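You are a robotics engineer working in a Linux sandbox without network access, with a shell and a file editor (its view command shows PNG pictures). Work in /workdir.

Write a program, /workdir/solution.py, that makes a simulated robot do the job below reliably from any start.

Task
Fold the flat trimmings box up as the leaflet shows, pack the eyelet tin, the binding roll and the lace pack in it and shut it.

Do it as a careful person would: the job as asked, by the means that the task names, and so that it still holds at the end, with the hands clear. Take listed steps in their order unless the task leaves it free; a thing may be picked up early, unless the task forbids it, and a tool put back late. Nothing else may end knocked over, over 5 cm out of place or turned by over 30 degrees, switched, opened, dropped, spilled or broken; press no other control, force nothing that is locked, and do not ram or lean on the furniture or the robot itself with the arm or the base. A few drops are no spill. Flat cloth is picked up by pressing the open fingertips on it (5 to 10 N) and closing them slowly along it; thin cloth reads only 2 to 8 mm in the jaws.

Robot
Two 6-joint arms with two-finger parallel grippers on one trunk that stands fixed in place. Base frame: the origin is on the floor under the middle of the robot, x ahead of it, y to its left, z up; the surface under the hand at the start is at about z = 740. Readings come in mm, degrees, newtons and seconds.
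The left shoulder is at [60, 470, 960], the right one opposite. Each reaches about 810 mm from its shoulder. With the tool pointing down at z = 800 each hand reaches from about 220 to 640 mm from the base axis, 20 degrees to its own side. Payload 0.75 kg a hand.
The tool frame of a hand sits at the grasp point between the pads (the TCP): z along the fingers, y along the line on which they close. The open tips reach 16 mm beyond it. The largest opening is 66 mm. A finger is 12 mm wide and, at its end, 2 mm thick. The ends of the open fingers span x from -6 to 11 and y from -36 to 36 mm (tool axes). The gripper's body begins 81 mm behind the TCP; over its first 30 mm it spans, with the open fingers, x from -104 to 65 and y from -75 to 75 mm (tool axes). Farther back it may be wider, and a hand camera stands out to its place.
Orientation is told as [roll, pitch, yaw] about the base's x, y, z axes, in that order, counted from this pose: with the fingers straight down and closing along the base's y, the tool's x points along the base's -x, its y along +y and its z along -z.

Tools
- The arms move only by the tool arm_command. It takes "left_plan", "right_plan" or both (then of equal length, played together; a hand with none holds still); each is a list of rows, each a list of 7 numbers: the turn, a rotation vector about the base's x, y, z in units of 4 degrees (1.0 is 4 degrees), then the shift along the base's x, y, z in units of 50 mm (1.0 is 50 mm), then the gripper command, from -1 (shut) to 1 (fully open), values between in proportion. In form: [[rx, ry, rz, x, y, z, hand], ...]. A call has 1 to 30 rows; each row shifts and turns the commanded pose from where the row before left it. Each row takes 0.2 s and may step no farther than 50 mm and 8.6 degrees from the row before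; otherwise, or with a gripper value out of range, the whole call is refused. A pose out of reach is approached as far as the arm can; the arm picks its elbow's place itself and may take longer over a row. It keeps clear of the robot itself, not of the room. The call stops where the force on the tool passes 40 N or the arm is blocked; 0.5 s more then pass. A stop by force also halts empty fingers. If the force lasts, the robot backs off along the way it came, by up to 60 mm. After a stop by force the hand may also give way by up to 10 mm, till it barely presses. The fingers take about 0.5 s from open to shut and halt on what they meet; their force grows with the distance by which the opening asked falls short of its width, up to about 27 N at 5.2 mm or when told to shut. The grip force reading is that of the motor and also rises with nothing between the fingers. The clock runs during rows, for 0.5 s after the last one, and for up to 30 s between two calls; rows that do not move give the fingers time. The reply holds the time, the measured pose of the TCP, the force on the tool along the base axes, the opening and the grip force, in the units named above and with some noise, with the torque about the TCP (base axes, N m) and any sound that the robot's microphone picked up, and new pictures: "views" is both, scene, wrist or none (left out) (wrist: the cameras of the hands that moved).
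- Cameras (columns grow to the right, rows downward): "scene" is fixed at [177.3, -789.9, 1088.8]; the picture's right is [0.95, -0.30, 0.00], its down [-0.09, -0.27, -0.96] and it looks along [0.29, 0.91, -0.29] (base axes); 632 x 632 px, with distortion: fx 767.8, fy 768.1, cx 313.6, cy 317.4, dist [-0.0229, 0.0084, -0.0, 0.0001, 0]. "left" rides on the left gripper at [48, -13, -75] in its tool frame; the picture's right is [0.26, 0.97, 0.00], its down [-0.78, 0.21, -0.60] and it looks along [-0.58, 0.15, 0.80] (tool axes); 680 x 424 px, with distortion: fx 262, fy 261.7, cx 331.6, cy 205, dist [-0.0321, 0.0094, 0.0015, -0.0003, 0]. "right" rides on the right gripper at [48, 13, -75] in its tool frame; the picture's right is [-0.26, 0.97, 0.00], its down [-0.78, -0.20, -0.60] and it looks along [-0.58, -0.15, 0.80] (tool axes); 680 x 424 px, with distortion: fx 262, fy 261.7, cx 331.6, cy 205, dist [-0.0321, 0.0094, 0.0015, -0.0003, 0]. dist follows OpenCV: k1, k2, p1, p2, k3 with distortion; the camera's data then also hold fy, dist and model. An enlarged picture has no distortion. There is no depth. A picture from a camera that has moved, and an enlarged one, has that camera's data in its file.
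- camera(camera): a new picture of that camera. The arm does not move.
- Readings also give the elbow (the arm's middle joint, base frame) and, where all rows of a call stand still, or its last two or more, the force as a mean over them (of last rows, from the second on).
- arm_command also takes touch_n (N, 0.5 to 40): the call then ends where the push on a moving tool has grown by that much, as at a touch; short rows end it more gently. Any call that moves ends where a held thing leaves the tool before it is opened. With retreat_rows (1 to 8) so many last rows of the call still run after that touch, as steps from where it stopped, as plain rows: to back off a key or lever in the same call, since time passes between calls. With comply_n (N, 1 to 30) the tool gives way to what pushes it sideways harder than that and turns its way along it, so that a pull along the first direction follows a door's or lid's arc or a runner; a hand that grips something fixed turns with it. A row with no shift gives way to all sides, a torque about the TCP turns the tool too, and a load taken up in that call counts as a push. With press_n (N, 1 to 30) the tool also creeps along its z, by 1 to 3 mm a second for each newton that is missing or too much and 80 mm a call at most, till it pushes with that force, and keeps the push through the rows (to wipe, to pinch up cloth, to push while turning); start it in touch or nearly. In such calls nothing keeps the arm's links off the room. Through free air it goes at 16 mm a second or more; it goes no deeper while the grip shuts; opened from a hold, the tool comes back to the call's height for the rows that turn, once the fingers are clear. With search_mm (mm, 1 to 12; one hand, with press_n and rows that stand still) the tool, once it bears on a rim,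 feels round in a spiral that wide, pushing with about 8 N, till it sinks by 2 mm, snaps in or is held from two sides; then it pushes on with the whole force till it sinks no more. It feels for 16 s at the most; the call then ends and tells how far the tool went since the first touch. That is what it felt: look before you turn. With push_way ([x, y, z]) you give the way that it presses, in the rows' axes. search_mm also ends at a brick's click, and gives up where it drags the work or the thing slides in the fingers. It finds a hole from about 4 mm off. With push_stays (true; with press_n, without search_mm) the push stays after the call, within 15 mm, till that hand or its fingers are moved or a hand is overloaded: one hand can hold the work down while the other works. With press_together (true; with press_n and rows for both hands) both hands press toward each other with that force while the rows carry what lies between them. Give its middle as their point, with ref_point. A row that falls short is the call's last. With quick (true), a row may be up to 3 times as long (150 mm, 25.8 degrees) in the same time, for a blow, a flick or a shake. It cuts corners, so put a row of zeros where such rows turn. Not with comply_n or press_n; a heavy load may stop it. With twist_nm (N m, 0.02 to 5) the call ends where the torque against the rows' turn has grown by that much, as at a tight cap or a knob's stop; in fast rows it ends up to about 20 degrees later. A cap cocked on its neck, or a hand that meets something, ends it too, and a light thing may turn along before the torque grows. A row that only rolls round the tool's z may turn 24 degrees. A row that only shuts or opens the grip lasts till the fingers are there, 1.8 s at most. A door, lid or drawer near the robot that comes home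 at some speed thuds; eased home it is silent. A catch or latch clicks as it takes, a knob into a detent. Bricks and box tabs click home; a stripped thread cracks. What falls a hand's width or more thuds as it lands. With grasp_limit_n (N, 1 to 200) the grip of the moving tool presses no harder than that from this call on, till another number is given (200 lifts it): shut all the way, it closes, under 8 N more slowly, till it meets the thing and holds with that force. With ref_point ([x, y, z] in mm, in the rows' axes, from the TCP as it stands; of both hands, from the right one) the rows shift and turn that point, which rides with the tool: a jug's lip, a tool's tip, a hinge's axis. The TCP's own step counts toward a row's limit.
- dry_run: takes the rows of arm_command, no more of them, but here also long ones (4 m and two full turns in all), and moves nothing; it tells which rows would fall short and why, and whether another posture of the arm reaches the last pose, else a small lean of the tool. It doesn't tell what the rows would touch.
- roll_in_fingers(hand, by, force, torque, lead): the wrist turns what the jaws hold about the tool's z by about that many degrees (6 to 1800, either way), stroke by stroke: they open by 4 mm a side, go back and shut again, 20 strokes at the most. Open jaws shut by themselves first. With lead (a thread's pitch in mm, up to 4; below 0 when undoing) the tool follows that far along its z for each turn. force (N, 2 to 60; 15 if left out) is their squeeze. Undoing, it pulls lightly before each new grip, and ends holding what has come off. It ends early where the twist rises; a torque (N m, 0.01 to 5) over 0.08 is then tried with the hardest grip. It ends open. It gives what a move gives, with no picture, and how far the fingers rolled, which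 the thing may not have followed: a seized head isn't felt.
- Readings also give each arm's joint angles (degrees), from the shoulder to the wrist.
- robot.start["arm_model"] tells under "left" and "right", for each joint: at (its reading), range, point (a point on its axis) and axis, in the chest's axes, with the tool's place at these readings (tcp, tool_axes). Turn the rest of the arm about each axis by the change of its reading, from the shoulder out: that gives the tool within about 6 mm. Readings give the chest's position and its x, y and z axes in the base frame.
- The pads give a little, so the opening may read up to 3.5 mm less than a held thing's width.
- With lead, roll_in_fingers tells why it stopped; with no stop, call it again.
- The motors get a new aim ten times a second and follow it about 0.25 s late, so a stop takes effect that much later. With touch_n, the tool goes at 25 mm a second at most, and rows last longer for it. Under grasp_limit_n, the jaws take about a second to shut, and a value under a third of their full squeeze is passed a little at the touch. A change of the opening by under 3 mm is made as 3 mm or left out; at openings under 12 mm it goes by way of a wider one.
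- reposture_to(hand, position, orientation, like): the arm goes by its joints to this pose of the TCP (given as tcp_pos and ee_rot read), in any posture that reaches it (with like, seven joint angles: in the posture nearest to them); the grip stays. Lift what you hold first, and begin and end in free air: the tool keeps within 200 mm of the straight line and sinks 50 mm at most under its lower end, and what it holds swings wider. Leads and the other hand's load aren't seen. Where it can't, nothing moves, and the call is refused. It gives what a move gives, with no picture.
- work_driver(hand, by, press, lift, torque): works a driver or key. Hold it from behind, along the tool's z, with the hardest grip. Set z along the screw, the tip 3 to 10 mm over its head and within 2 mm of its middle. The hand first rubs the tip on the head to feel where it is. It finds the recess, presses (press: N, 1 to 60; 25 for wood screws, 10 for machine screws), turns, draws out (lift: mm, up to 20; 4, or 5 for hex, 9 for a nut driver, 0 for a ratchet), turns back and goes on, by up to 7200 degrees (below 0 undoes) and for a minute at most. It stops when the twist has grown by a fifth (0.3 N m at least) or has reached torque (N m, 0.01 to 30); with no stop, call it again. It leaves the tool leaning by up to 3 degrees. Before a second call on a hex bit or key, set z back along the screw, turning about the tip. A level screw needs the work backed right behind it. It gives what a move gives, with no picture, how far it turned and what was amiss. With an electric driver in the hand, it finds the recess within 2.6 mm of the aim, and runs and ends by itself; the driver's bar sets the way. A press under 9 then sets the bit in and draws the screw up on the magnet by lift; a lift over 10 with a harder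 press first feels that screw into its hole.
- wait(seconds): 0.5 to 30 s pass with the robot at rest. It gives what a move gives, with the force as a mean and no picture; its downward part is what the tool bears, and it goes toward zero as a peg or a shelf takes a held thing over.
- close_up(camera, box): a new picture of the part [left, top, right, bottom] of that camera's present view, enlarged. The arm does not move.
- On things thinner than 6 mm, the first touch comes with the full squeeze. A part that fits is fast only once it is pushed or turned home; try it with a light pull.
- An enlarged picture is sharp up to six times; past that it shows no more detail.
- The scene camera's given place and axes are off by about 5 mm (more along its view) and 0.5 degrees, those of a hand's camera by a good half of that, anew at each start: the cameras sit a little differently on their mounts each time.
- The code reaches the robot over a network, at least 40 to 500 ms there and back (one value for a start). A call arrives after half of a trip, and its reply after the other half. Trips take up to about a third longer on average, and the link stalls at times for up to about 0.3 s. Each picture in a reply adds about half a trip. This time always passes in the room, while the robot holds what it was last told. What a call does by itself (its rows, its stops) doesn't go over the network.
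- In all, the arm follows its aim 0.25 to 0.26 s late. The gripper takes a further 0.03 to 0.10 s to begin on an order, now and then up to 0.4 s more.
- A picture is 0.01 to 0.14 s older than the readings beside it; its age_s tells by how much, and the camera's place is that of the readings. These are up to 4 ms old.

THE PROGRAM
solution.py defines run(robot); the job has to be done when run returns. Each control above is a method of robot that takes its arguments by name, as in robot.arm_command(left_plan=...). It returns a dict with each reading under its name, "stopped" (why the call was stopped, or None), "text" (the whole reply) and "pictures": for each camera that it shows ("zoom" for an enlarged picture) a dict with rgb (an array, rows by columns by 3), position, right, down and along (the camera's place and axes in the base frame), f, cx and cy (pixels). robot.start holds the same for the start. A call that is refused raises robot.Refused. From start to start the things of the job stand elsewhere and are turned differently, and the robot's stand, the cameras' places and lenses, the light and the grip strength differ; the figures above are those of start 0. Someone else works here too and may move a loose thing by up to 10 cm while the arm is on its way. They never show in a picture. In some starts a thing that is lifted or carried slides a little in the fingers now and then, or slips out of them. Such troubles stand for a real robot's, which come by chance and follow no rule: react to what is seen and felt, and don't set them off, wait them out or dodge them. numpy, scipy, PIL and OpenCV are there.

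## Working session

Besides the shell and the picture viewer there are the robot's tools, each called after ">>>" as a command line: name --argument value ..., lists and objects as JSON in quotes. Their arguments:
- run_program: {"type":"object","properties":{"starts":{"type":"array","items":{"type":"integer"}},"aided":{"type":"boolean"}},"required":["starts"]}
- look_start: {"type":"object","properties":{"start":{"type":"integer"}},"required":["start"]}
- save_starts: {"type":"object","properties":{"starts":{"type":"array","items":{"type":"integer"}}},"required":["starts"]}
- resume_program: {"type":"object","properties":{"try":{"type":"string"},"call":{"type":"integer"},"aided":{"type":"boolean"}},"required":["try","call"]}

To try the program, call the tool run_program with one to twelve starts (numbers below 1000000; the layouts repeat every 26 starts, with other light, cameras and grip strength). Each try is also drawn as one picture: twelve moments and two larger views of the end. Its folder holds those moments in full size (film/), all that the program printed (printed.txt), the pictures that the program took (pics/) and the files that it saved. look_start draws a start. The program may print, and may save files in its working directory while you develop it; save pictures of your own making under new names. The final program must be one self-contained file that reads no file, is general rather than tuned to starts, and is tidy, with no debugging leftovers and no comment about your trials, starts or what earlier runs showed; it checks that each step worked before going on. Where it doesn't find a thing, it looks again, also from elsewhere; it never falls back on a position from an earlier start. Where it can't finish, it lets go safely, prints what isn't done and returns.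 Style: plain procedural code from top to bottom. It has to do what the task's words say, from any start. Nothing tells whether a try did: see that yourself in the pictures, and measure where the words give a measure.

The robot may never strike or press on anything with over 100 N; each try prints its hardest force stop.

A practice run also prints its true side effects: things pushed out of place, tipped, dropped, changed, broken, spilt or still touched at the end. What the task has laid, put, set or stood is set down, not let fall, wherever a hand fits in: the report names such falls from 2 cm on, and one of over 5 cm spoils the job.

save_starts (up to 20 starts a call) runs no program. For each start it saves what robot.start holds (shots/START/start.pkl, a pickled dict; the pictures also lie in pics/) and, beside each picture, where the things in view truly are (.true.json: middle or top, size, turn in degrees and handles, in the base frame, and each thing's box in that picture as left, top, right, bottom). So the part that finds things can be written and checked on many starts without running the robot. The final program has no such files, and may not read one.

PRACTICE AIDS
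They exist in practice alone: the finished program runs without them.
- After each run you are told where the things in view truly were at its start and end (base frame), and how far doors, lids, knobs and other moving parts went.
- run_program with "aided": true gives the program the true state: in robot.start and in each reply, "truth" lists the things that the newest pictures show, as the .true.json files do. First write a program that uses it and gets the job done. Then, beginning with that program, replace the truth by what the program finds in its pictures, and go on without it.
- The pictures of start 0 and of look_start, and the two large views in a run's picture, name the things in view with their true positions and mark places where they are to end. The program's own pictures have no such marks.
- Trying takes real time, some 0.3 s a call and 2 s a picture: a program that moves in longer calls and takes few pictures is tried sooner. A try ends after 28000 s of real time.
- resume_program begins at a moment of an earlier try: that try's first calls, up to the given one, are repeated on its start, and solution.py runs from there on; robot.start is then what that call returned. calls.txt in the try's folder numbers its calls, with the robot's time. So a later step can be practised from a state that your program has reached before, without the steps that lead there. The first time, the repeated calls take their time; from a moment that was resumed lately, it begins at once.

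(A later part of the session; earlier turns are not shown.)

```bash
cd /workdir/dev; cat p4_look.py; cat st.py; cat fake.py; cat x3.py; cat lg.sh
```

```text
# ---------------------------------------------------------------- the table and the things

PACK, TIN, ROLL = "lace pack", "eyelet tin", "binding roll"
THING_HEIGHT = 17
WIDTH = {PACK: 28, TIN: 51, ROLL: 50}
PACK_LENGTH = 90
COLOURED_AREA = {PACK: 2400, TIN: 1650, ROLL: 1900}


def find_table(views):
    """The x of the table's front edge and the y of its right and left ends: sharp steps, beside which the views disagree."""
    x, y = np.arange(140, 640, 2.0), np.arange(-680, 680, 2.0)
    maps = np.ma.masked_invalid([[table_map(view, layer, x, y, outside=np.nan) for layer in (np.log(view.light), 2 * view.warmth)]
                                 for view in views])

    def edginess(maps):
        def usual(values):
            return np.ma.median(np.ma.median(abs(values).sum(1), axis=0), axis=0).filled(0)

        discord = ndimage.maximum_filter1d(np.minimum(usual(maps - np.ma.median(maps, axis=0)), 0.3), 13)
        return np.pad(usual(maps[..., 4:] - maps[..., :-4]), 2) * discord

    front = x[np.argmax(edginess(maps[:, :, abs(y) < 330][:, :, ::4]) * (x > 170) * (x < 400))]
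    ends = edginess(maps[..., x > front][..., ::4].swapaxes(2, 3))
    return front, y[np.argmax(ends * (y < -260))], y[np.argmax(ends * (y > 260))]


def coloured(view, name):
    if name == PACK:
        return (view.warmth > 0.7) & (view.green > 0.26)
    if name == ROLL:
        return (view.warmth > 0.35) & (view.green < -0.16)
    return (view.warmth < -0.3) & (view.light > 0.3)


def sight(view, name, base=0, least=0.75):
    """Where a thing that stands at this height over the table shows in a view: x, y and the turn of its long axis."""
    cell = 1.5
    x, y = np.arange(S.front - 8, 800, cell), np.arange(S.ends[0] - 8, S.ends[1] + 8, cell)
    layer, footprint = coloured(view, name).astype(np.float32), True
    for z in [THING_HEIGHT] if name == TIN else [0, THING_HEIGHT]:
        patch = cv2.morphologyEx((table_map(view, layer, x, y, TABLE + base + z) > 0.5).astype(np.uint8), cv2.MORPH_CLOSE, disc(7))
        outlines = cv2.findContours(patch, cv2.RETR_EXTERNAL, cv2.CHAIN_APPROX_SIMPLE)[0]
        if not outlines:
            return None
        footprint = footprint & cv2.fillConvexPoly(0 * patch, cv2.convexHull(max(outlines, key=cv2.contourArea)), 1)
    points = np.argwhere(footprint)[:, ::-1] * cell + [x[0], y[0]]
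    S.ratio = len(points) * cell**2 / COLOURED_AREA[name]  #dev
    if not least < len(points) * cell**2 / COLOURED_AREA[name] < 1.35:
        return None
    return np.r_[points.mean(0), azimuth(np.linalg.eigh(np.cov(points.T))[1][:, 1])]


def locate(views, name, **options):
    """The sighting of a thing that agrees best with the others, or None."""
    sightings = [found for view in views if (found := sight(view, name, **options)) is not None]
    return min(sightings, key=lambda a: sum(norm(a[:2] - b[:2]) for b in sightings), default=None)


# ---------------------------------------------------------------- looking

CAMERAS = (*HANDS, "scene")
SURVEYS = [(105, 35, 400, 0), (150, 20, 360, 70), (80, 25, 400, 30)]  # azimuth, zenith angle, distance, spin
CALIBRATION_VIEWS = [(40, 200, 180, 12, 400, 90), (0, 0, 170, 10, 340, 0), (0, 40, 180, 25, 300, -90), (0, 0, 90, 20, 300, 140),
                     (-20, 60, -120, 30, 280, 90), (0, 0, 200, 35, 330, 90), (0, 0, 70, 45, 300, 60), (0, 0, 70, 45, 300, -60)]


def aimed(h, target, az, zenith, distance, spin):
    """Tip and tool axes with which the hand's camera, so far from the target, sees it just past the fingers."""
    e = rz(az * SIDE[h])[:, 0]
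    R = grip(e, zenith, rz(-90 * SIDE[h]) @ -e) @ rz(spin * SIDE[h]) @ ry(14)
    return target + distance * swing(e, 90 - zenith) + R @ (TIP - [48, -13 * SIDE[h], -75]), R


def park(h, survey=0):
    """Takes the hand up to where its camera overlooks the box."""
    points = box_points()
    target = np.clip((points.min(0) + points.max(0)) / 2, [380, -60, TABLE], [480, 60, TABLE + 40])
    p, R = aimed(h, target + [0, 25 * SIDE[h], 0], *SURVEYS[survey])
    if h not in S.idle or norm(p - S.goal[h][0]) > 40 or norm(turn_between(R, S.goal[h][1])) > 5:
        travel(h, p, R, 66, height=930)
    S.idle.add(h)


def overview(survey=0):
    for h in HANDS:
        park(h, survey)
    return [full_view(camera) for camera in CAMERAS]


def find_blank():
    """Finds the blank, and from many views of it how far the joints and cameras are off their readings."""
    for survey in range(len(SURVEYS)):
        views = overview(survey)
        S.est["box"] = search_blank(views)
        S.mirror = 1 if abs(S.est["box"][2]) < 90 else -1
        for h in HANDS:
            for x, y, *view in CALIBRATION_VIEWS:
                p, R = aimed(h, np.array([440 + x, (60 + y) * SIDE[h] + at(0, 57)[1] / 2, TABLE]), *view)
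                if room(h, p, R, 66) > -3:
                    travel(h, p, R, 66, height=860)
                    views.append(full_view(h))
            park(h)
        corners = {h: find_tip_corners(h, views) for h in HANDS}
        S.est = refine(views, S.est, CALIBRATION, (50, 40, 30, 20, 12, 7, 4, 3, 3),
                       lambda est: np.ravel([own_picture(h, est, TIP_CORNERS) - corners[h] for h in HANDS]) / 0.7)
        for h in HANDS:
            S.goal[h] = [*pose(h), ZERO]
        report("blank", views)  #dev
        if agreement(views, S.est)[0] > 0.72:
            return views
    raise Trouble("the blank was not found")


def fit_views(views, folds, guesses=()):
    """Takes over the fit to these views if it is a good one."""
    def doubtful(est):
        return [name for name in FOLDS if name not in S.fixed and (found := agreement(views, est, [name]))[0] < 0.25 and found[1] > 25]

    est = fit_box(views, S.est, folds, guesses)
    if doubts := doubtful(est):
        note("doubts", doubts)  #dev
        est = max(est, fit_box(views, est, doubts), key=lambda trial: agreement(views, trial)[0])
    if good := agreement(views, est)[0] > 0.55:
        S.est = est
    report("see" if good else "BAD", views, est)  #dev
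    return good


def see(*folds, guesses=()):
    """Looks at the box, also from elsewhere if need be, and brings its estimate up to date; the named folds have moved."""
    for h in HANDS:
        park(h)
    S.views = [close_view(camera, box_points(), 40) for camera in CAMERAS]
    if fit_views(S.views, folds, guesses):
        return
    for survey in (1, 2, 0):
        S.views = overview(survey)
        if fit_views(S.views, folds, guesses):
            return
    raise Trouble("the box can't be made out")


def note_things(views):
    """Takes over the places of those things that the views show, and tells which they are."""
    seen = {name: found for name in WIDTH if (found := locate(views, name)) is not None}
    S.things.update(seen)
    return seen


def find_thing(name):
    """Looks for a thing from all sides of the box and then over both ends of the table."""
    for survey in range(len(SURVEYS)):
        if name in note_things(overview(survey)):
            return
    for x, y in ((420, 300), (540, 240), (340, 380)):
        for h in HANDS:
            travel(h, *aimed(h, np.array([x, y * SIDE[h], TABLE]), 170, 20, 340, 0), 66, height=930)
            if name in note_things([full_view(h)]):
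                return
    raise Trouble(f"the {name} was not found")
import sys
exec(''.join(open(f).read()+'\n' for f in ('p1_core.py','p2_box.py','p3_vision.py','p4_look.py','p5_fold.py','p6_pack.py','p7_run.py','p9_dev.py')))
from PIL import Image
def note(*a): print(*[plain(x) for x in a])
def load(run,n):
    S.hidden=set()
    vars(S).update(pickle.load(open(f'/workdir/runs/{run}/state{n}.pkl','rb')))
def load_views(run,n):
    load(run,n); v,est,S.truth=pickle.load(open(f'/workdir/runs/{run}/views{n}.pkl','rb')); return [study(c,p) for c,p in v]
def parts(h,p,R,gap=0,other=None):
    q,mine=joints_for(h,p,R),balls(h,p,R,gap); x,_,z=(mine[8:,:3]-mine[8:,3:]).T
    return np.array([65-q[1],q[4]-17,120-q[4],166-abs(q[5]),166-abs(q[3]),z.min()-TABLE-20,np.maximum(x-TRUNK[0],z-TRUNK[1]).min(),99 if other is None else (apart(mine,other)-8)/2])
def draw(view,est):
    im=cv2.resize(view.picture['rgb'],None,fx=2,fy=2,interpolation=cv2.INTER_CUBIC); e=match_edges(view,est,3)
    if e:
        for xy,c,f,m in zip(e.xy,e.cut,e.found,e.miss): cv2.circle(im,tuple(int(v*16+4) for v in xy),12,(255,0,0) if not f or abs(m)>1.8 else (0,255,255) if c else (0,255,0),-1,cv2.LINE_AA,3)
    return im
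def show(ims,cols,w,out='/tmp/m.png'):
    ims=[cv2.resize(m,(w,int(m.shape[0]*w/m.shape[1])),interpolation=cv2.INTER_AREA) for m in ims]; rows=[ims[i:i+cols] for i in range(0,len(ims),cols)]
    W=np.zeros((sum(max(m.shape[0] for m in r) for r in rows),w*cols,3),np.uint8); y=0
    for r in rows:
        for i,m in enumerate(r): W[y:y+m.shape[0],i*w:i*w+w]=m
        y+=max(m.shape[0] for m in r)
    Image.fromarray(W).save(out)
import sys, json, glob, inspect
exec(''.join(open(f).read()+'\n' for f in ('p1_core.py','p2_box.py','p3_vision.py','p4_look.py','p5_fold.py','p6_pack.py','p7_run.py','p9_dev.py')))
QUIET=len(sys.argv)>2 and sys.argv[2]=='q'
def note(*a):
    if not QUIET: print(S.calls,*[plain(x) for x in a])
    elif a[0] in SHOW: print('|',S.what,*[plain(x) for x in a],end=' ')
    if a[0]=='==': S.what=''.join(w[0] for w in a[1].split())
SHOW=('choose','travel','TROUBLE','GAVE UP')+tuple(sys.argv[3].split(',')) if len(sys.argv)>3 else ('choose','travel','TROUBLE','GAVE UP')
if len(sys.argv)>4: exec(sys.argv[4])
def save(force=False): pass
def report(*a): pass
def call(name,**k):
    S.calls+=1; S.rows+=len(k.get('left_plan',k.get('right_plan',[])))
    if name=='arm_command' and 'seat_tabs' in stack(): S.clicks=1
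    return {'stopped':None}
def stack():
    f=sys._getframe(); n=[]
    while f: n.append(f.f_code.co_name); f=f.f_back
    return n
def read_joints(h): return joints_for(h,*S.goal[h][:2])
def opening(h):
    n=stack()
    if S.gap[h]>0: return S.gap[h]
    if 'lift_edge' in n: return 45
    if 'pick_up' in n or 'bring' in n:
        f=sys._getframe()
        while 'name' not in f.f_locals: f=f.f_back
        return WIDTH[f.f_locals['name']]-1
    return 3
def overview(survey=0):
    for h in HANDS: park(h,survey)
    S.pics+=3; return []
def see(*a,**k): overview(); S.views=[]
def note_things(v): return S.things
def full_view(c): S.pics+=1
def close_view(*a): S.pics+=1
def overlap(v,e): return e['lid'][0]
def fit_views(*a): return True
def sight(v,name,*a): return S.things[name]
def find_everything():
    T={x['name']:x for f in glob.glob(f'../shots/{I}/pics/*.true.json') for x in json.load(open(f))['things']}
    for h in HANDS:
        S.goal[h]=[home(h),DOWNWARD,ZERO]; S.bias[h]=np.zeros(6); S.command[h]=read_joints(h)
    overview()
    b=T['flat trimmings box']; S.est['box']=np.array([*b['centre'][:2],b['yaw']]); S.mirror=1 if abs(b['yaw'])<90 else -1
    S.front=TABLES.get(I,(260,0))[0]; S.ends=[TABLES.get(I,(260,20))[1]+s*430 for s in (-1,1)]
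    S.things={n:np.array([*T[n]['centre'][:2],T[n]['yaw']]) for n in WIDTH if n in T}
    print(I,S.mirror,end=' '); overview()
TABLES={2:(214,-46),3:(268,0),8:(314,100),11:(264,-4),14:(316,-50),15:(314,-47)}
for I in eval(sys.argv[1]):
    S.calls=S.rows=S.pics=0; S.stage=0; RP={h+'_gripper_force':0 for h in HANDS}; S.what=''; t=time.time()
    run(SimpleNamespace(start=RP))
    if not QUIET: print('calls',S.calls,'rows',S.rows,'pics',S.pics,'cpu',round(time.time()-t))
RESUME=[("094_start14",384,3),("094_start2",640,7),("094_start4",353,3),("094_start7",672,7)]; VERBOSE=2
cd /workdir; date; cat $(ls -d runs/* | tail -1)/log.txt | sed 's/array//g;s/np.float64//g;s/[lr]fe=[-0-9]* //g;s/[lr]be=[-0-9]* //g;s/[lr]s=[-0-9]* //g;s/fw=[-0-9]* //;s/wt=[-0-9]* //;s/iw=[-0-9]* //' | cut -c1-220
```

```bash
cd /workdir/dev; cat p3_vision.py; ls /workdir; ls /workdir/* | head -60
```

```text
# ---------------------------------------------------------------- pictures

def picture_axes(picture):
    return np.array([picture["right"], picture["down"], picture["along"]], float)


def tints(rgb):
    """Brightness, warmth (red against blue) and greenness; the last two don't change with shading."""
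    image = cv2.GaussianBlur(rgb.astype(np.float32), (0, 0), 0.6) + 4
    red, green, blue = np.log(image).transpose(2, 0, 1)
    return image.mean(2), red - blue, green - (red + blue) / 2


def learn_camera(camera, picture):
    """Notes a camera's lens, its mount and its colour cast, which the pale table shows."""
    light, warmth, green = tints(picture["rgb"])
    bright = light > 0.7 * np.percentile(light, 95)
    pale = bright & (abs(warmth - np.percentile(warmth[bright], 20)) < 0.06)
    lens = SimpleNamespace(picture=picture, light=np.median(light[pale]), warmth=np.median(warmth[pale]), green=np.median(green[pale]))
    if camera in HANDS:
        tcp, R = forward(camera, read_joints(camera))
        lens.offset, lens.axes = (picture["position"] - tcp) @ R, picture_axes(picture) @ R
    S.lens[camera] = lens


def camera_pose(view, est):
    error = est[view.camera + " camera"]
    if view.camera == "scene":
        return view.picture["position"] + error[:3], picture_axes(view.picture) @ turn(*error[3:])
    tcp, R = forward(view.camera, view.joints + est[view.camera + " joints"])
    lens = S.lens[view.camera]
    return tcp + R @ (lens.offset + error[:3]), lens.axes @ turn(*error[3:]) @ R.T


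def project(picture, eye, axes, points):
    q = (points - eye) @ axes.T
    x, y = q[..., 0] / np.maximum(q[..., 2], 1), q[..., 1] / np.maximum(q[..., 2], 1)
    if picture.get("dist") is not None:
        k1, k2, p1, p2 = picture["dist"][:4]
        r = np.minimum(x * x + y * y, 4)
        k = 1 + k1 * r + k2 * r * r
        x, y = x * k + 2 * p1 * x * y + p2 * (r + 2 * x * x), y * k + p1 * (r + 2 * y * y) + 2 * p2 * x * y
    return np.stack([picture["f"] * x + picture["cx"], picture.get("fy", picture["f"]) * y + picture["cy"]], -1)


def sample(image, xy, outside=0):
    xy = np.clip(xy, -9, 9999).astype(np.float32)
    return cv2.remap(image, xy[..., 0], xy[..., 1], cv2.INTER_LINEAR, borderValue=outside)


def disc(size):
    return cv2.getStructuringElement(cv2.MORPH_ELLIPSE, (int(size) // 2 * 2 + 1,) * 2)


def study(camera, picture):
    """A picture with its maps: card, dark cut edges, and what hides the card (the robot and the things)."""
    lens = S.lens[camera]
    view = SimpleNamespace(camera=camera, picture=picture)
    if camera in HANDS:
        R = picture_axes(picture).T @ lens.axes
        view.joints = inverse(camera, picture["position"] - R @ lens.offset, R)
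    view.scale = picture["f"] / norm(picture["position"] - at(0, 0))
    light, warmth, green = tints(picture["rgb"])
    view.light, view.warmth, view.green = light / lens.light, warmth - lens.warmth, green - lens.green
    foreign = (view.green > 0.24) | (view.green < -0.06) | (view.warmth < -0.25)
    dark = (view.light < 0.45) & (cv2.blur(view.warmth, (3, 3)) < 0.22)
    blocked = cv2.morphologyEx((dark | foreign).astype(np.uint8), cv2.MORPH_OPEN, disc(max(4, 4 * view.scale)))
    view.blocked = cv2.dilate(blocked, disc(5)).astype(np.float32)
    view.card = np.clip((view.warmth - 0.05) / 0.3, 0, 1) * (1 - view.blocked)
    ridges = cv2.morphologyEx(np.log(light), cv2.MORPH_BLACKHAT, disc(max(5, 6 * view.scale)))
    view.cuts = np.clip(cv2.GaussianBlur(ridges, (0, 0), max(0.5, 0.8 * view.scale)) / 0.4, 0, None) * (1 - view.blocked)
    view.vote = cv2.resize(2 * view.card - 1 + view.blocked, None, fx=0.5, fy=0.5, interpolation=cv2.INTER_AREA)
    return view


def full_view(camera):
    return study(camera, call("camera", camera=camera)["pictures"][camera])


def close_view(camera, points, margin=25):
    """An enlarged picture of the part of a camera's view that holds the points."""
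    lens = S.lens[camera].picture
    eye, axes = camera_pose(SimpleNamespace(camera=camera, picture=lens, joints=camera in HANDS and read_joints(camera)), S.est)
    xy = project(lens, eye, axes, points)
    pad, size = margin * lens["f"] / norm(points.mean(0) - eye), np.array(lens["rgb"].shape[1::-1])
    low, high = np.clip(xy.min(0) - pad, 0, size - 60), np.clip(xy.max(0) + pad, 60, size)
    return study(camera, call("close_up", camera=camera, box=[int(x) for x in (*low, *high)])["pictures"]["zoom"])


# ---------------------------------------------------------------- fitting the box to pictures

def outward_normals(outline):
    along = np.roll(outline, -1, 0) - outline
    return along[:, ::-1] * [1, -1] / norm(along, axis=1)[:, None]


def rim_samples():
    """Points along the panels' edges, with their panel, their outward normal and whether they lie on a hinge."""
    rows = []
    for index, (name, panel) in enumerate(PANELS.items()):
        for a, b, n in zip(panel.outline, np.roll(panel.outline, -1, 0), outward_normals(panel.outline)):
            count = int(norm(b - a) / 4)
            for p in a + (b - a) * (np.arange(count)[:, None] + 0.5) / max(count, 1):
                joined = [other for other, x in PANELS.items()
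                          if cv2.pointPolygonTest(x.outline.astype(np.float32), tuple(p + 0.6 * n), False) > 0]
                on_tab = name == "inner wall" and p[1] < -159 and 29 < abs(p[0]) < 71
                if joined in ([], [panel.parent]) and not on_tab:
                    rows.append((*p, CARD / 2, *n, 0, index, bool(joined)))
    rows = np.array(rows)
    return SimpleNamespace(point=rows[:, :3], normal=rows[:, 3:6], panel=rows[:, 6].astype(int), hinge=rows[:, 7] > 0)


RIM = rim_samples()
BOUNDS = [(n := outward_normals(panel.outline), (n * panel.outline).sum(1)) for panel in PANELS.values()]


def stacked(est):
    return [np.array(x) for x in zip(*frames(est).values())]


def first_card(placed, eye, points):
    """The part of the way from the eye to each point at which its ray first meets a panel."""
    nearest = np.full(len(points), np.inf)
    for R, t, (normals, limits) in zip(*placed, BOUNDS):
        start, rays = (eye - t) @ R, (points - eye) @ R
        part = (CARD / 2 - start[2]) / (rays[:, 2] + 1e-9)
        inside = ((start[:2] + part[:, None] * rays[:, :2]) @ normals.T < limits).all(1) & (part > 0)
        nearest = np.where(inside, np.minimum(nearest, part), nearest)
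    return nearest


def expected_edges(view, est, names=PANELS):
    """The cut edges and the stretches of outline that a view should show."""
    placed, (eye, axes) = stacked(est), camera_pose(view, est)
    chosen = np.flatnonzero(np.array([name in names and name not in S.hidden for name in PANELS])[RIM.panel])
    R, hinge = placed[0][RIM.panel[chosen]], RIM.hinge[chosen]
    p = np.einsum("nij,nj->ni", R, RIM.point[chosen]) + placed[1][RIM.panel[chosen]]
    normal, face, distance = np.einsum("nij,nj->ni", R, RIM.normal[chosen]), R[:, :, 2], norm(p - eye, axis=1)
    ray, tangent = (p - eye) / distance[:, None], np.cross(normal, face)
    across = np.cross(ray, tangent)
    slant = norm(across, axis=1)
    across /= slant[:, None] + 1e-9
    half = CARD / 2 * np.where(hinge, 1, abs((face * across).sum(1)))[:, None]
    cover = first_card(placed, eye, np.r_[p, p + (half + 2) * across, p - (half + 2) * across]).reshape(3, -1)
    shown = (cover[0] > 1 - 4 / distance) & (slant > 0.4) & ((p - eye) @ axes[2] > 0.45 * distance)
    facing = np.where(hinge, 0, -(ray * normal).sum(1))
    outline = shown & (facing < 0.35)
    kinds = ((0, shown & (facing >= 0.35)), (1, outline & np.isinf(cover[1])), (-1, outline & np.isinf(cover[2])))
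    i = np.concatenate([np.flatnonzero(mask) for _, mask in kinds])
    side = np.concatenate([np.full(mask.sum(), s) for s, mask in kinds])[:, None]
    offset, out = side * half[i] * across[i], np.where(side < 0, -1, 1) * across[i]
    xy, beside, ahead = project(view.picture, eye, axes, p[i] + offset + np.array([0 * out, out, tangent[i]]))
    seen = (sample(view.blocked, xy[None], 1)[0] < 0.01) if len(i) else np.zeros(0, bool)
    return SimpleNamespace(sample=chosen[i][seen], cut=side[seen, 0] == 0, offset=offset[seen], xy=xy[seen],
                           across=(beside - xy)[seen], along=(ahead - xy)[seen])


def responses(view, edges, offsets):
    """How much each edge shows at these distances from where it is expected."""
    line = edges.xy[:, None] + offsets[:, None] * edges.across[:, None]
    step = edges.across[:, None] * max(1.2 / view.scale, offsets[1] - offsets[0])
    total = 0
    for shift in (-2, 0, 2):
        xy = line + shift * edges.along[:, None]
        drop = (sample(view.card, xy - step) - sample(view.card, xy + step)) * (sample(view.blocked, xy + step, 1) < 0.01)
        total = total + np.where(edges.cut[:, None], sample(view.cuts, xy), drop) / 3
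    return total


def match_edges(view, est, reach, names=PANELS):
    """Pairs the expected edges with the strongest ones found within reach of them."""
    edges = expected_edges(view, est, names)
    if not len(edges.xy):
        return None
    offsets = np.linspace(-reach - 1, reach + 1, 61)
    strength = responses(view, edges, offsets)
    peak = offsets[(np.minimum(strength, 1 + strength / 10) * np.exp(-0.5 * (offsets / reach) ** 2)).argmax(1)]
    near = strength * (abs(offsets - peak[:, None]) < max(2, 2 / view.scale, reach / 12))
    weight = np.maximum(near - near.max(1, keepdims=True) / 2, 0) + 1e-9
    edges.miss = weight @ offsets / weight.sum(1)
    edges.found = near.max(1) > 0.33
    edges.target = edges.xy + edges.miss[:, None] * edges.across
    square = edges.along[:, ::-1] * [1, -1]
    edges.gauge = square / (square * edges.across).sum(1)[:, None]
    return edges


def misses(views, matches, est):
    R, t = stacked(est)
    points = np.einsum("nij,nj->ni", R[RIM.panel], RIM.point) + t[RIM.panel]
    return np.concatenate([((project(view.picture, *camera_pose(view, est), points[e.sample] + e.offset) - e.target) * e.gauge).sum(1)[e.found]
                           for view, e in zip(views, matches) if e] + [np.zeros(0)])


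def refine(views, est, spread, reaches, more=lambda est: np.zeros(0)):
    """Moves the estimates named in spread, which tells how far each may be off, till the edges fit and more is small."""
    prior = np.concatenate([est[key] for key in spread])
    sigma = np.concatenate([np.broadcast_to(s, est[key].shape) for key, s in spread.items()]).astype(float)
    cuts = np.cumsum([len(est[key]) for key in spread])[:-1]

    def unpack(x):
        return {**est, **dict(zip(spread, np.split(x, cuts)))}

    def residuals(x):
        return np.r_[more(unpack(x)), misses(views, matches, unpack(x))]

    x, sure = prior.copy(), len(more(est))
    for reach in reaches:
        matches = [match_edges(view, unpack(x), reach) for view in views]
        miss = residuals(x)
        slopes = np.array([(residuals(x + d) - miss) / 0.05 for d in 0.05 * np.eye(len(x))]).T
        width, step = max(0.7, reach / 5), np.zeros(len(x))
        for _ in range(6):
            weight = 1 / (1 + ((miss + slopes @ step) / width) ** 2) / (3 * width) ** 2
            weight[:sure] = 1
            step = -np.linalg.solve(slopes.T * weight @ slopes + np.diag(sigma**-2), slopes.T @ (weight * miss) + (x - prior) / sigma**2)
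        x = x + step
    return unpack(x)


def agreement(views, est, names=PANELS):
    """The share of the named panels' expected edges that show where they should, and how many are expected."""
    good = [e.found & (abs(e.miss) < 1.8) for view in views if (e := match_edges(view, est, 3, names))]
    good = np.concatenate(good + [np.zeros(0)])
    return good.sum() / (len(good) + 3), len(good)


def overlap(views, est):
    """The area of card, less that of anything else, under the box as estimated."""
    placed, total = frames(est), 0
    corners = [np.c_[np.tile(panel.outline, (2, 1)), np.repeat([0, CARD], len(panel.outline))] @ placed[name][0].T + placed[name][1]
               for name, panel in PANELS.items()]
    for view in views:
        mask = np.zeros(view.vote.shape, np.uint8)
        xy = np.clip(project(view.picture, *camera_pose(view, est), np.concatenate(corners)), -3000, 3000)
        for polygon in np.split(((xy - 0.5) * 8).astype(np.int32), np.cumsum([len(c) for c in corners])[:-1]):
            cv2.fillConvexPoly(mask, cv2.convexHull(polygon), 1, shift=4)
        total += view.vote[mask > 0].sum() * (2 / view.scale) ** 2
    return total


def beyond(name):
    """A panel and all that hang on it."""
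    return [name] + [x for child in FOLDS if PANELS[child].parent == name for x in beyond(child)]


def likeliest(views, trials, name):
    """That one of the trial estimates whose named panel, with all that hang on it, the pictures show best."""
    def likeness(trial):
        total = overlap(views, trial) / 25
        for view in views:
            edges = expected_edges(view, trial, beyond(name))
            if len(edges.xy):
                total += (np.minimum(responses(view, edges, np.array([-1.0, 0, 1])).max(1), 0.8) - 0.3).sum()
        return total

    return max(trials, key=likeness)


def folded(est, angles):
    return {**est, **{name: np.array([float(a)]) for name, a in angles.items()}}


def slide_box(views, est, steps=(32, 16, 8, 4)):
    """Shifts and turns the estimated box onto the card in the pictures."""
    best = overlap(views, est)
    for step in steps:
        for _ in range(8):
            trials = [{**est, "box": est["box"] + step * np.array(d)}
                      for d in ((1, 0, 0), (-1, 0, 0), (0, 1, 0), (0, -1, 0), (0, 0, 0.35), (0, 0, -0.35))]
            scores = [overlap(views, trial) for trial in trials]
            if max(scores) <= best:
                break
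            best, est = max(scores), trials[int(np.argmax(scores))]
    return est


def table_map(view, layer, x, y, z=TABLE, outside=0):
    """A layer of a view as it lies on a level grid."""
    grid = np.stack(np.broadcast_arrays(x[None, :], y[:, None], z), -1)
    eye, axes = camera_pose(view, S.est)
    return np.where((grid - eye) @ axes[2] > 0.45 * norm(grid - eye, axis=2),
                    sample(layer, project(view.picture, eye, axes, grid), outside), outside).astype(np.float32)


def search_blank(views):
    """Where on the table the flat blank matches the card in the pictures best."""
    cell, size = 6, 50
    x, y = np.arange(-150, 950, cell), np.arange(-700, 700, cell)
    votes = sum(table_map(view, 2 * view.card - 1 + view.blocked, x, y) * (3 if view.camera == "scene" else 1) for view in views)
    best = (-np.inf,)
    for yaw in range(-180, 180, 4):
        stamp = np.zeros((2 * size + 1,) * 2, np.float32)
        for panel in PANELS.values():
            cv2.fillConvexPoly(stamp, np.round(panel.outline @ rz(yaw)[:2, :2].T / cell + size).astype(np.int32), 1)
        _, score, _, (i, j) = cv2.minMaxLoc(cv2.matchTemplate(votes, stamp / stamp.sum(), cv2.TM_CCORR))
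        best = max(best, (score, x[i + size], y[j + size], yaw))
    return np.array(best[1:], float)


TIP_CORNERS = np.array([(8.3, 33.5, 16), (8.3, -33.5, 16)])


def own_picture(h, est, points):
    """Where points of a hand show in its own camera."""
    lens, error = S.lens[h], est[h + " camera"]
    return project(lens.picture, lens.offset + error[:3], lens.axes @ turn(*error[3:]), points)


def find_tip_corners(h, views):
    """The pixels of the open fingertips' corners, which stay dark in all of a hand's pictures."""
    light = np.percentile([view.light for view in views if view.camera == h], 75, axis=0).astype(np.float32)
    dark = (np.argwhere(cv2.resize(light, None, fx=4, fy=4, interpolation=cv2.INTER_CUBIC) < 0.4)[:, ::-1] - 1.5) / 4
    corners = []
    for corner in TIP_CORNERS:
        here, past = own_picture(h, S.est, np.array([corner, corner + [1, -np.sign(corner[1]), 0]]))
        near = dark[norm(dark - here, axis=1) < 35]
        corners.append(near[(near @ (past - here)).argmax()])
    return np.array(corners)


CALIBRATION = {**{h + " joints": 3 for h in HANDS}, **{h + " camera": [3, 3, 3, 0.35, 0.35, 0.35] for h in HANDS},
               "scene camera": [6, 6, 6, 0.5, 0.5, 0.5], "box": 50}


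def fit_box(views, est, folds, guesses=()):
    """Fits the box's place and its free folds; the named folds may stand at any angle, or as in one of the guesses."""
    if guesses:
        est = likeliest(views, [est] + [folded(est, guess) for guess in guesses], "floor")
    for rough in (True, False):
        for name in folds:
            angles = range(-48 if "ear" in name else 0, 115, 8 if rough else 4)
            est = likeliest(views, [est] + [folded(est, {name: a}) for a in angles], name)
        if rough:
            est = slide_box(views, est)
        spread = {name: 8 if name in folds else 4 for name in FOLDS if name not in S.fixed}
        est = refine(views, est, {"box": [10, 10, 4], **spread}, (10, 6, 4) if rough else (4, 3, 3))
    return est
dev
dev_094
dev_104
pics
runs
shots
solution.py
start0
tmp
/workdir/solution.py

/workdir/dev:
allsteps.py
build.sh
c1.py
c2.py
c3.py
e1.py
e10.py
e11.py
e12.py
e13.py
e14.py
e15.py
e16.py
e17.py
e18.py
e19.py
e2.py
e20.py
e21.py
e22.py
e23.py
e24.py
e25.py
e26.py
e27.py
e28.py
e29.py
e3.py
e30.py
e31.py
e32.py
e33.py
e34.py
e35.py
e36.py
e37.py
e38.py
e39.py
e4.py
e40.py
e41.py
e42.py
e43.py
e44.py
e45.py
e46.py
e47.py
e48.py
e49.py
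e5.py
e50.py
e51.py
e52.py
e53.py
e54.py
e55.py
e6.py
```

```bash
cd /workdir/runs; ls | tail -14; for s in 33 37; do echo == $s; awk '/== lock the front/{p=1} /== fold the near wing|== move the box/{if(p&&c++>1)exit} p' 104_start$s/log.txt | cut -c1-150 | head -70; done
```

```text
102_start2
103_start2
104_start27
104_start28
104_start30
104_start31
104_start32
104_start33
104_start35
104_start36
104_start37
104_start38
104_start40
104_start41
== 33
343 == lock the front wall
350 lift right 20 1 table 1.2 level 1.1 edge 2.3 behind 10.5
351 gap 0.4 9.4
356 see agree 0.92 [395.4 -24.9 23.8] [0.4 3.1 0.8] wt=13/3 iw=-0/14
356 == lock the front wall
361 r [0 1 0] [ 1 -164 4] err [1 -6 0] g 0.0
362 r [-1 1 0] [ -1 -155 12] err [-1 -2 -1] g 0.0
363 r [-1 2 1] [ -1 -152 18] err [-1 -8 -2] g 0.0
364 r [-2 4 -1] [ 4 -145 20] err [4 -9 3] g 0.0
365 r [-1 3 -3] [ 2 -125 19] err [2 3 5] g 0.0
366 r [-1 3 -3] [ 0 -124 15] err [0 1 0] g 0.0
367 r [-1 3 -2] [ -1 -123 15] err [-1 -1 -2] g 0.0
368 r [-2 4 0] [ -1 -123 16] err [-1 -3 -4] g 0.0
369 r [-2 4 2] [ -1 -120 17] err [-1 -4 -5] g 0.0
370 r [-1 2 1] [ -4 -100 27] err [-4 16 4] g 0.0
377 see agree 0.88 [394.8 -24.4 23.8] [-0.2 3.6 0.8] wt=40 iw=30
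377 == lock the front wall
383 r top [ 0 -69 73] [ 0 -71 73] err [0 -3 0] g 2.1
390 see agree 0.78 [395.9 -25.9 23.4] [-0.1 4.1 0.4] fw=36/40 wt=33 iw=19/7
390 == lock the front wall
395 r [0 0 0] [ -1 -111 47] [ -1 -144 14] err [-1 0 -1] g 46.0
396 r [0 0 1] [ 0 -96 57] [ 0 -128 25] err [0 0 0] g 46.0
397 r [0 0 1] [-1 -79 62] [ -2 -111 30] err [-1 0 0] g 45.8
398 r [0 0 1] [-1 -69 62] [ -1 -102 29] err [-1 -1 0] g 46.0
399 r [0 0 1] [ 0 -60 58] [-1 -90 27] err [-1 -1 -1] g 43.0
400 r [0 0 1] [ 1 -53 55] [ 0 -83 29] err [0 -2 0] g 40.1
401 r [0 1 -1] [ 2 -48 52] [ 2 -77 28] err [2 -2 3] g 37.4
402 r [-1 1 -5] [ 4 -46 50] [ 4 -78 30] err [4 -3 8] g 37.6
403 r [-1 1 -4] [ 2 -43 32] [ 2 -75 17] err [2 0 -1] g 35.3
404 r [0 1 -3] [-1 -40 26] [-2 -77 15] err [-2 3 -1] g 38.6
405 r [0 0 -2] [-1 -41 19] [-1 -79 14] err [-1 4 -2] g 38.6
406 r [0 0 -2] [-1 -41 17] [-1 -83 13] err [-1 3 0] g 42.0
407 r [0 -1 -1] [ 0 -41 12] [ 0 -83 11] err [0 3 -1] g 42.2
408 r [0 -1 -1] [-1 -41 11] [ 0 -83 11] err [-1 3 -1] g 42.4
410 r pinch 0 [ 0 -57 11] [ 0 -73 11] err [0 1 2] g 16.2
411 r pinch 0 [ 0 -64 10] [ 0 -72 10] err [0 -3 1] g 8.4
414 r dragged 2 [-2 -64 6] [-2 -73 6] err [-2 0 -4] g 8.8
417 r dragged 2 [-3 -64 9] [-3 -73 9] err [-1 0 -1] g 8.8
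424 doubts (near front ear far front ear)
424 see agree 0.87 [398.4 -28.8 23.4] [0.4 3.2 0.4] fw=90 wt=88 iw=92 ns=88 fs=89 ffe=90
424 == fold the near wing up
427 == move the box
440 see agree 0.92 [482.7 -47.4 33. ] [0.7 4.6 1. ]
449 lift left 0 1 table 0.9 level 2.3 edge -0.4 behind 11.2
450 gap -4.8 0.1
455 see agree 0.93 [484. -47.2 32.6] [1. 4.8 0.6] nwg=18
== 37
356 == lock the front wall
365 lift left 20 1 table 0.2 level 1.4 edge -0.1 behind 8.3
366 gap -1.1 3.9
371 see agree 0.85 [401. 18.6 -204. ] [-1. -2.4 -1. ] wt=13
371 == lock the front wall
376 l [0 -1 0] [ 3 -164 3] err [3 -6 0] g 0.0
377 l [-1 -1 2] [ 1 -157 9] err [1 -4 -3] g 0.0
378 l [-1 -2 2] [ 1 -153 18] err [1 -9 -2] g 0.0
379 l [-2 -4 1] [ 5 -149 20] err [ 5 -13 3] g 0.0
380 l [-2 -4 -2] [ 3 -129 19] err [3 0 5] g 0.0
381 l [-2 -4 -1] [ -2 -120 14] err [-2 5 -2] g 0.0
382 l [-1 -3 1] [ -2 -119 13] err [-2 4 -4] g 0.0
383 l [-1 -2 3] [ -3 -117 14] err [-3 3 -5] g 0.0
384 l [0 0 2] [-3 -99 26] err [-3 17 4] g 0.0
385 l [1 2 1] [-4 -99 26] err [-4 18 4] g 0.0
392 see agree 0.84 [400.9 18. -204.2] [-1.1 -2. -0.2] wt=41/62 iw=27/5
392 == lock the front wall
398 l top [ 1 -73 72] [ 1 -71 71] err [1 -4 -2] g 1.8
405 see agree 0.82 [400.2 17.8 -203.9] [-1.8 -2.2 -0.9] fw=37 wt=35/48 iw=15/-1
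405 == lock the front wall
410 l [0 0 1] [ -1 -143 14] [ -1 -110 47] err [-1 0 -2] g 45.8
411 l [0 0 1] [ 1 -128 25] [ 1 -95 57] err [1 0 0] g 45.8
412 l [0 0 2] [ -1 -110 28] [-1 -77 60] err [-1 2 -2] g 45.6
413 l [0 0 2] [ 2 -100 31] [ 2 -68 63] err [2 1 1] g 45.6
414 l [0 0 2] [ 2 -92 28] [ 2 -61 58] err [2 -3 -1] g 42.8
415 l [0 0 2] [ 3 -84 29] [ 3 -55 55] err [3 -3 0] g 39.8
416 l [0 -1 0] [ 4 -79 29] [ 3 -49 52] err [3 -3 3] g 37.6
417 l [-1 -1 -3] [ 5 -77 28] [ 5 -46 48] err [5 -2 6] g 37.2
418 l [-1 -1 -6] [ 6 -76 29] [ 7 -42 44] err [6 1 11] g 37.6
419 l [0 -1 -6] [ 8 -76 33] [ 8 -40 44] err [8 3 16] g 37.2
420 STOP stopped in row 2 (left hand): the force on the tool passed its limit at 40 N (the readings are from after the stop); the commanded pose is no
420 TROUBLE stopped in row 2 (left hand): the force on the tool passed its limit at 40 N (the readings are from after the stop); the commanded pose is
431 see agree 0.72 [400.6 17.8 -204. ] [-1.4 -2.2 0. ] fw=47 wt=30/61 iw=17/2
431 == lock the front wall
436 l [0 0 0] [ 0 -136 22] [ 0 -104 54] err [0 -1 0] g 46.0
437 l [0 0 0] [ 0 -122 27] [ 0 -90 59] err [0 1 0] g 45.8
438 l [0 0 1] [ -1 -110 29] [ 0 -78 61] err [-1 1 -1] g 45.8
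439 l [0 0 1] [ -1 -101 29] [ 0 -69 62] err [0 -1 -1] g 45.8
440 l [0 0 2] [ 0 -91 27] [ 0 -61 57] err [0 -3 -2] g 42.8
441 l [0 0 2] [ 0 -85 28] [ 1 -55 55] err [1 -3 0] g 39.8
442 l [0 -1 1] [ 1 -76 28] [ 1 -47 51] err [1 -1 3] g 37.2
443 l [0 -1 -1] [ 1 -75 26] [ 2 -44 45] err [2 0 4] g 37.2
444 l [0 -1 -6] [ 4 -75 28] [ 4 -41 44] err [4 1 10] g 37.6
445 l [0 0 -6] [ 6 -75 32] [ 6 -40 43] err [6 4 16] g 37.2
446 l [0 0 -6] [ 8 -78 36] [ 7 -39 42] err [7 5 21] g 40.4
447 STOP stopped in row 1 (left hand): the force on the tool passed its limit at 40 N (the readings are from after the stop); the commanded pose is no
447 TROUBLE stopped in row 1 (left hand): the force on the tool passed its limit at 40 N (the readings are from after the stop); the commanded pose is
458 see agree 0.84 [400.7 17.2 -204. ] [-1.3 -2.8 -0. ] wt=39/61 iw=30/4
458 == lock the front wall
463 l [0 0 1] [ -1 -126 22] [-1 -94 55] err [-1 -1 -2] g 46.0
464 l [0 0 1] [ -1 -107 27] [ 0 -75 60] err [0 1 -2] g 45.8
465 l [0 0 2] [ 0 -90 27] [ 0 -60 58] err [0 -1 -2] g 42.8
466 l [0 0 2] [ 1 -84 28] [ 1 -54 55] err [1 -3 0] g 39.8
467 l [0 -1 1] [ 1 -77 28] [ 2 -47 51] err [2 -1 3] g 37.2
468 l [0 -1 -1] [ 2 -76 27] [ 3 -44 46] err [3 -1 5] g 37.2
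469 l [0 -1 -4] [ 4 -76 24] [ 5 -42 40] err [4 0 7] g 37.6
470 l [0 -1 -6] [ 4 -78 21] [ 5 -42 32] err [5 2 4] g 37.4
471 l [0 0 -3] [-3 -79 10] [-3 -39 16] err [-3 5 -5] g 40.8
472 l [0 1 -1] [-3 -81 10] [-3 -41 13] err [-3 3 -4] g 40.8
473 l [0 1 0] [-2 -83 10] [-2 -42 10] err [-2 3 -2] g 40.8
474 l [1 1 1] [-1 -83 11] [-2 -42 11] err [-1 3 -2] g 41.0
476 l pinch 0 [ 0 -70 11] [ 0 -62 11] err [0 0 2] g 8.2
479 l dragged 2 [-2 -71 6] [-2 -62 6] err [-3 0 -4] g 9.0
482 l dragged 2 [-2 -71 10] [-2 -62 10] err [0 0 0] g 8.6
489 see agree 0.81 [401.6 17.7 -204. ] [-1.4 -2.3 -0. ] fw=89 wt=88 iw=92 ns=89 nfe=85/90 fs=90 ffe=85/90
489 == fold the near wing up
492 == move the box
505 see agree 0.88 [480.4 49. -213.4] [-0.6 -3. -0.4]
512 lift right 0 1 table 1.4 level 2.2 edge 1.3 behind 13.4
513 gap -2.8 0.0
```

```bash
cd /workdir/runs; for d in 104_*; do echo -n "$d: "; grep -A1 -E "^[0-9]+ bent (far|near) side" $d/log.txt | grep -oE "(bent [a-z]+ side.*|[fn]s=[0-9/]+)" | tr '\n' ' '; echo -n " | "; grep -A12 "== lock the front" $d/log.txt | grep -m1 " see " | grep -oE "(wt|iw)=[-0-9/]+" | tr '\n' ' '; echo; done
```

```text
104_start27: bent far side 3.6 8.1 137.6 bent near side 6.0 15.0 143.9 ns=85  | wt=13/2 iw=-1/14 
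104_start28: bent far side 3.5 8.0 138.0 fs=82 bent near side 5.1 14.1 143.8 ns=84  | wt=10 iw=-4/1 
104_start30: bent far side 3.6 5.1 137.0 fs=80 bent near side 8.1 17.1 143.2 ns=84  | wt=12/8 iw=0/5 
104_start31: bent far side 3.8 8.3 138.4 fs=83 bent near side 4.7 13.7 143.7 ns=85  | wt=12/6 iw=-1/8 
104_start32: bent far side 4.0 10.0 137.2 fs=84 bent near side 2.7 4.2 143.9 ns=83  | wt=11/5 iw=-3/7 
104_start33: bent far side 2.7 2.7 138.0 fs=82 bent near side 3.9 12.9 143.2 ns=83  | wt=13/3 iw=-0/14 
104_start35: bent far side 3.9 8.4 137.8 bent near side 4.2 8.7 143.1 ns=85  | wt=13/7 iw=0/9 
104_start36: bent far side 4.0 10.0 138.0 fs=84 bent near side 3.5 8.0 143.4 ns=84  | wt=12/6 iw=0/10 
104_start37: bent far side 3.6 9.6 139.3 bent near side 4.3 13.3 143.4 ns=84  | wt=13 
104_start38: bent far side 4.0 7.0 137.3 fs=82 bent near side 4.2 5.7 143.8 ns=83  | wt=1/6 iw=2 
104_start40: bent far side 2.6 2.6 137.9 fs=81 bent near side 3.5 6.5 143.0 ns=84  | wt=11 
104_start41: bent far side 3.5 6.5 137.8 fs=81 bent near side 5.8 13.3 143.3 ns=85  | wt=11 
```

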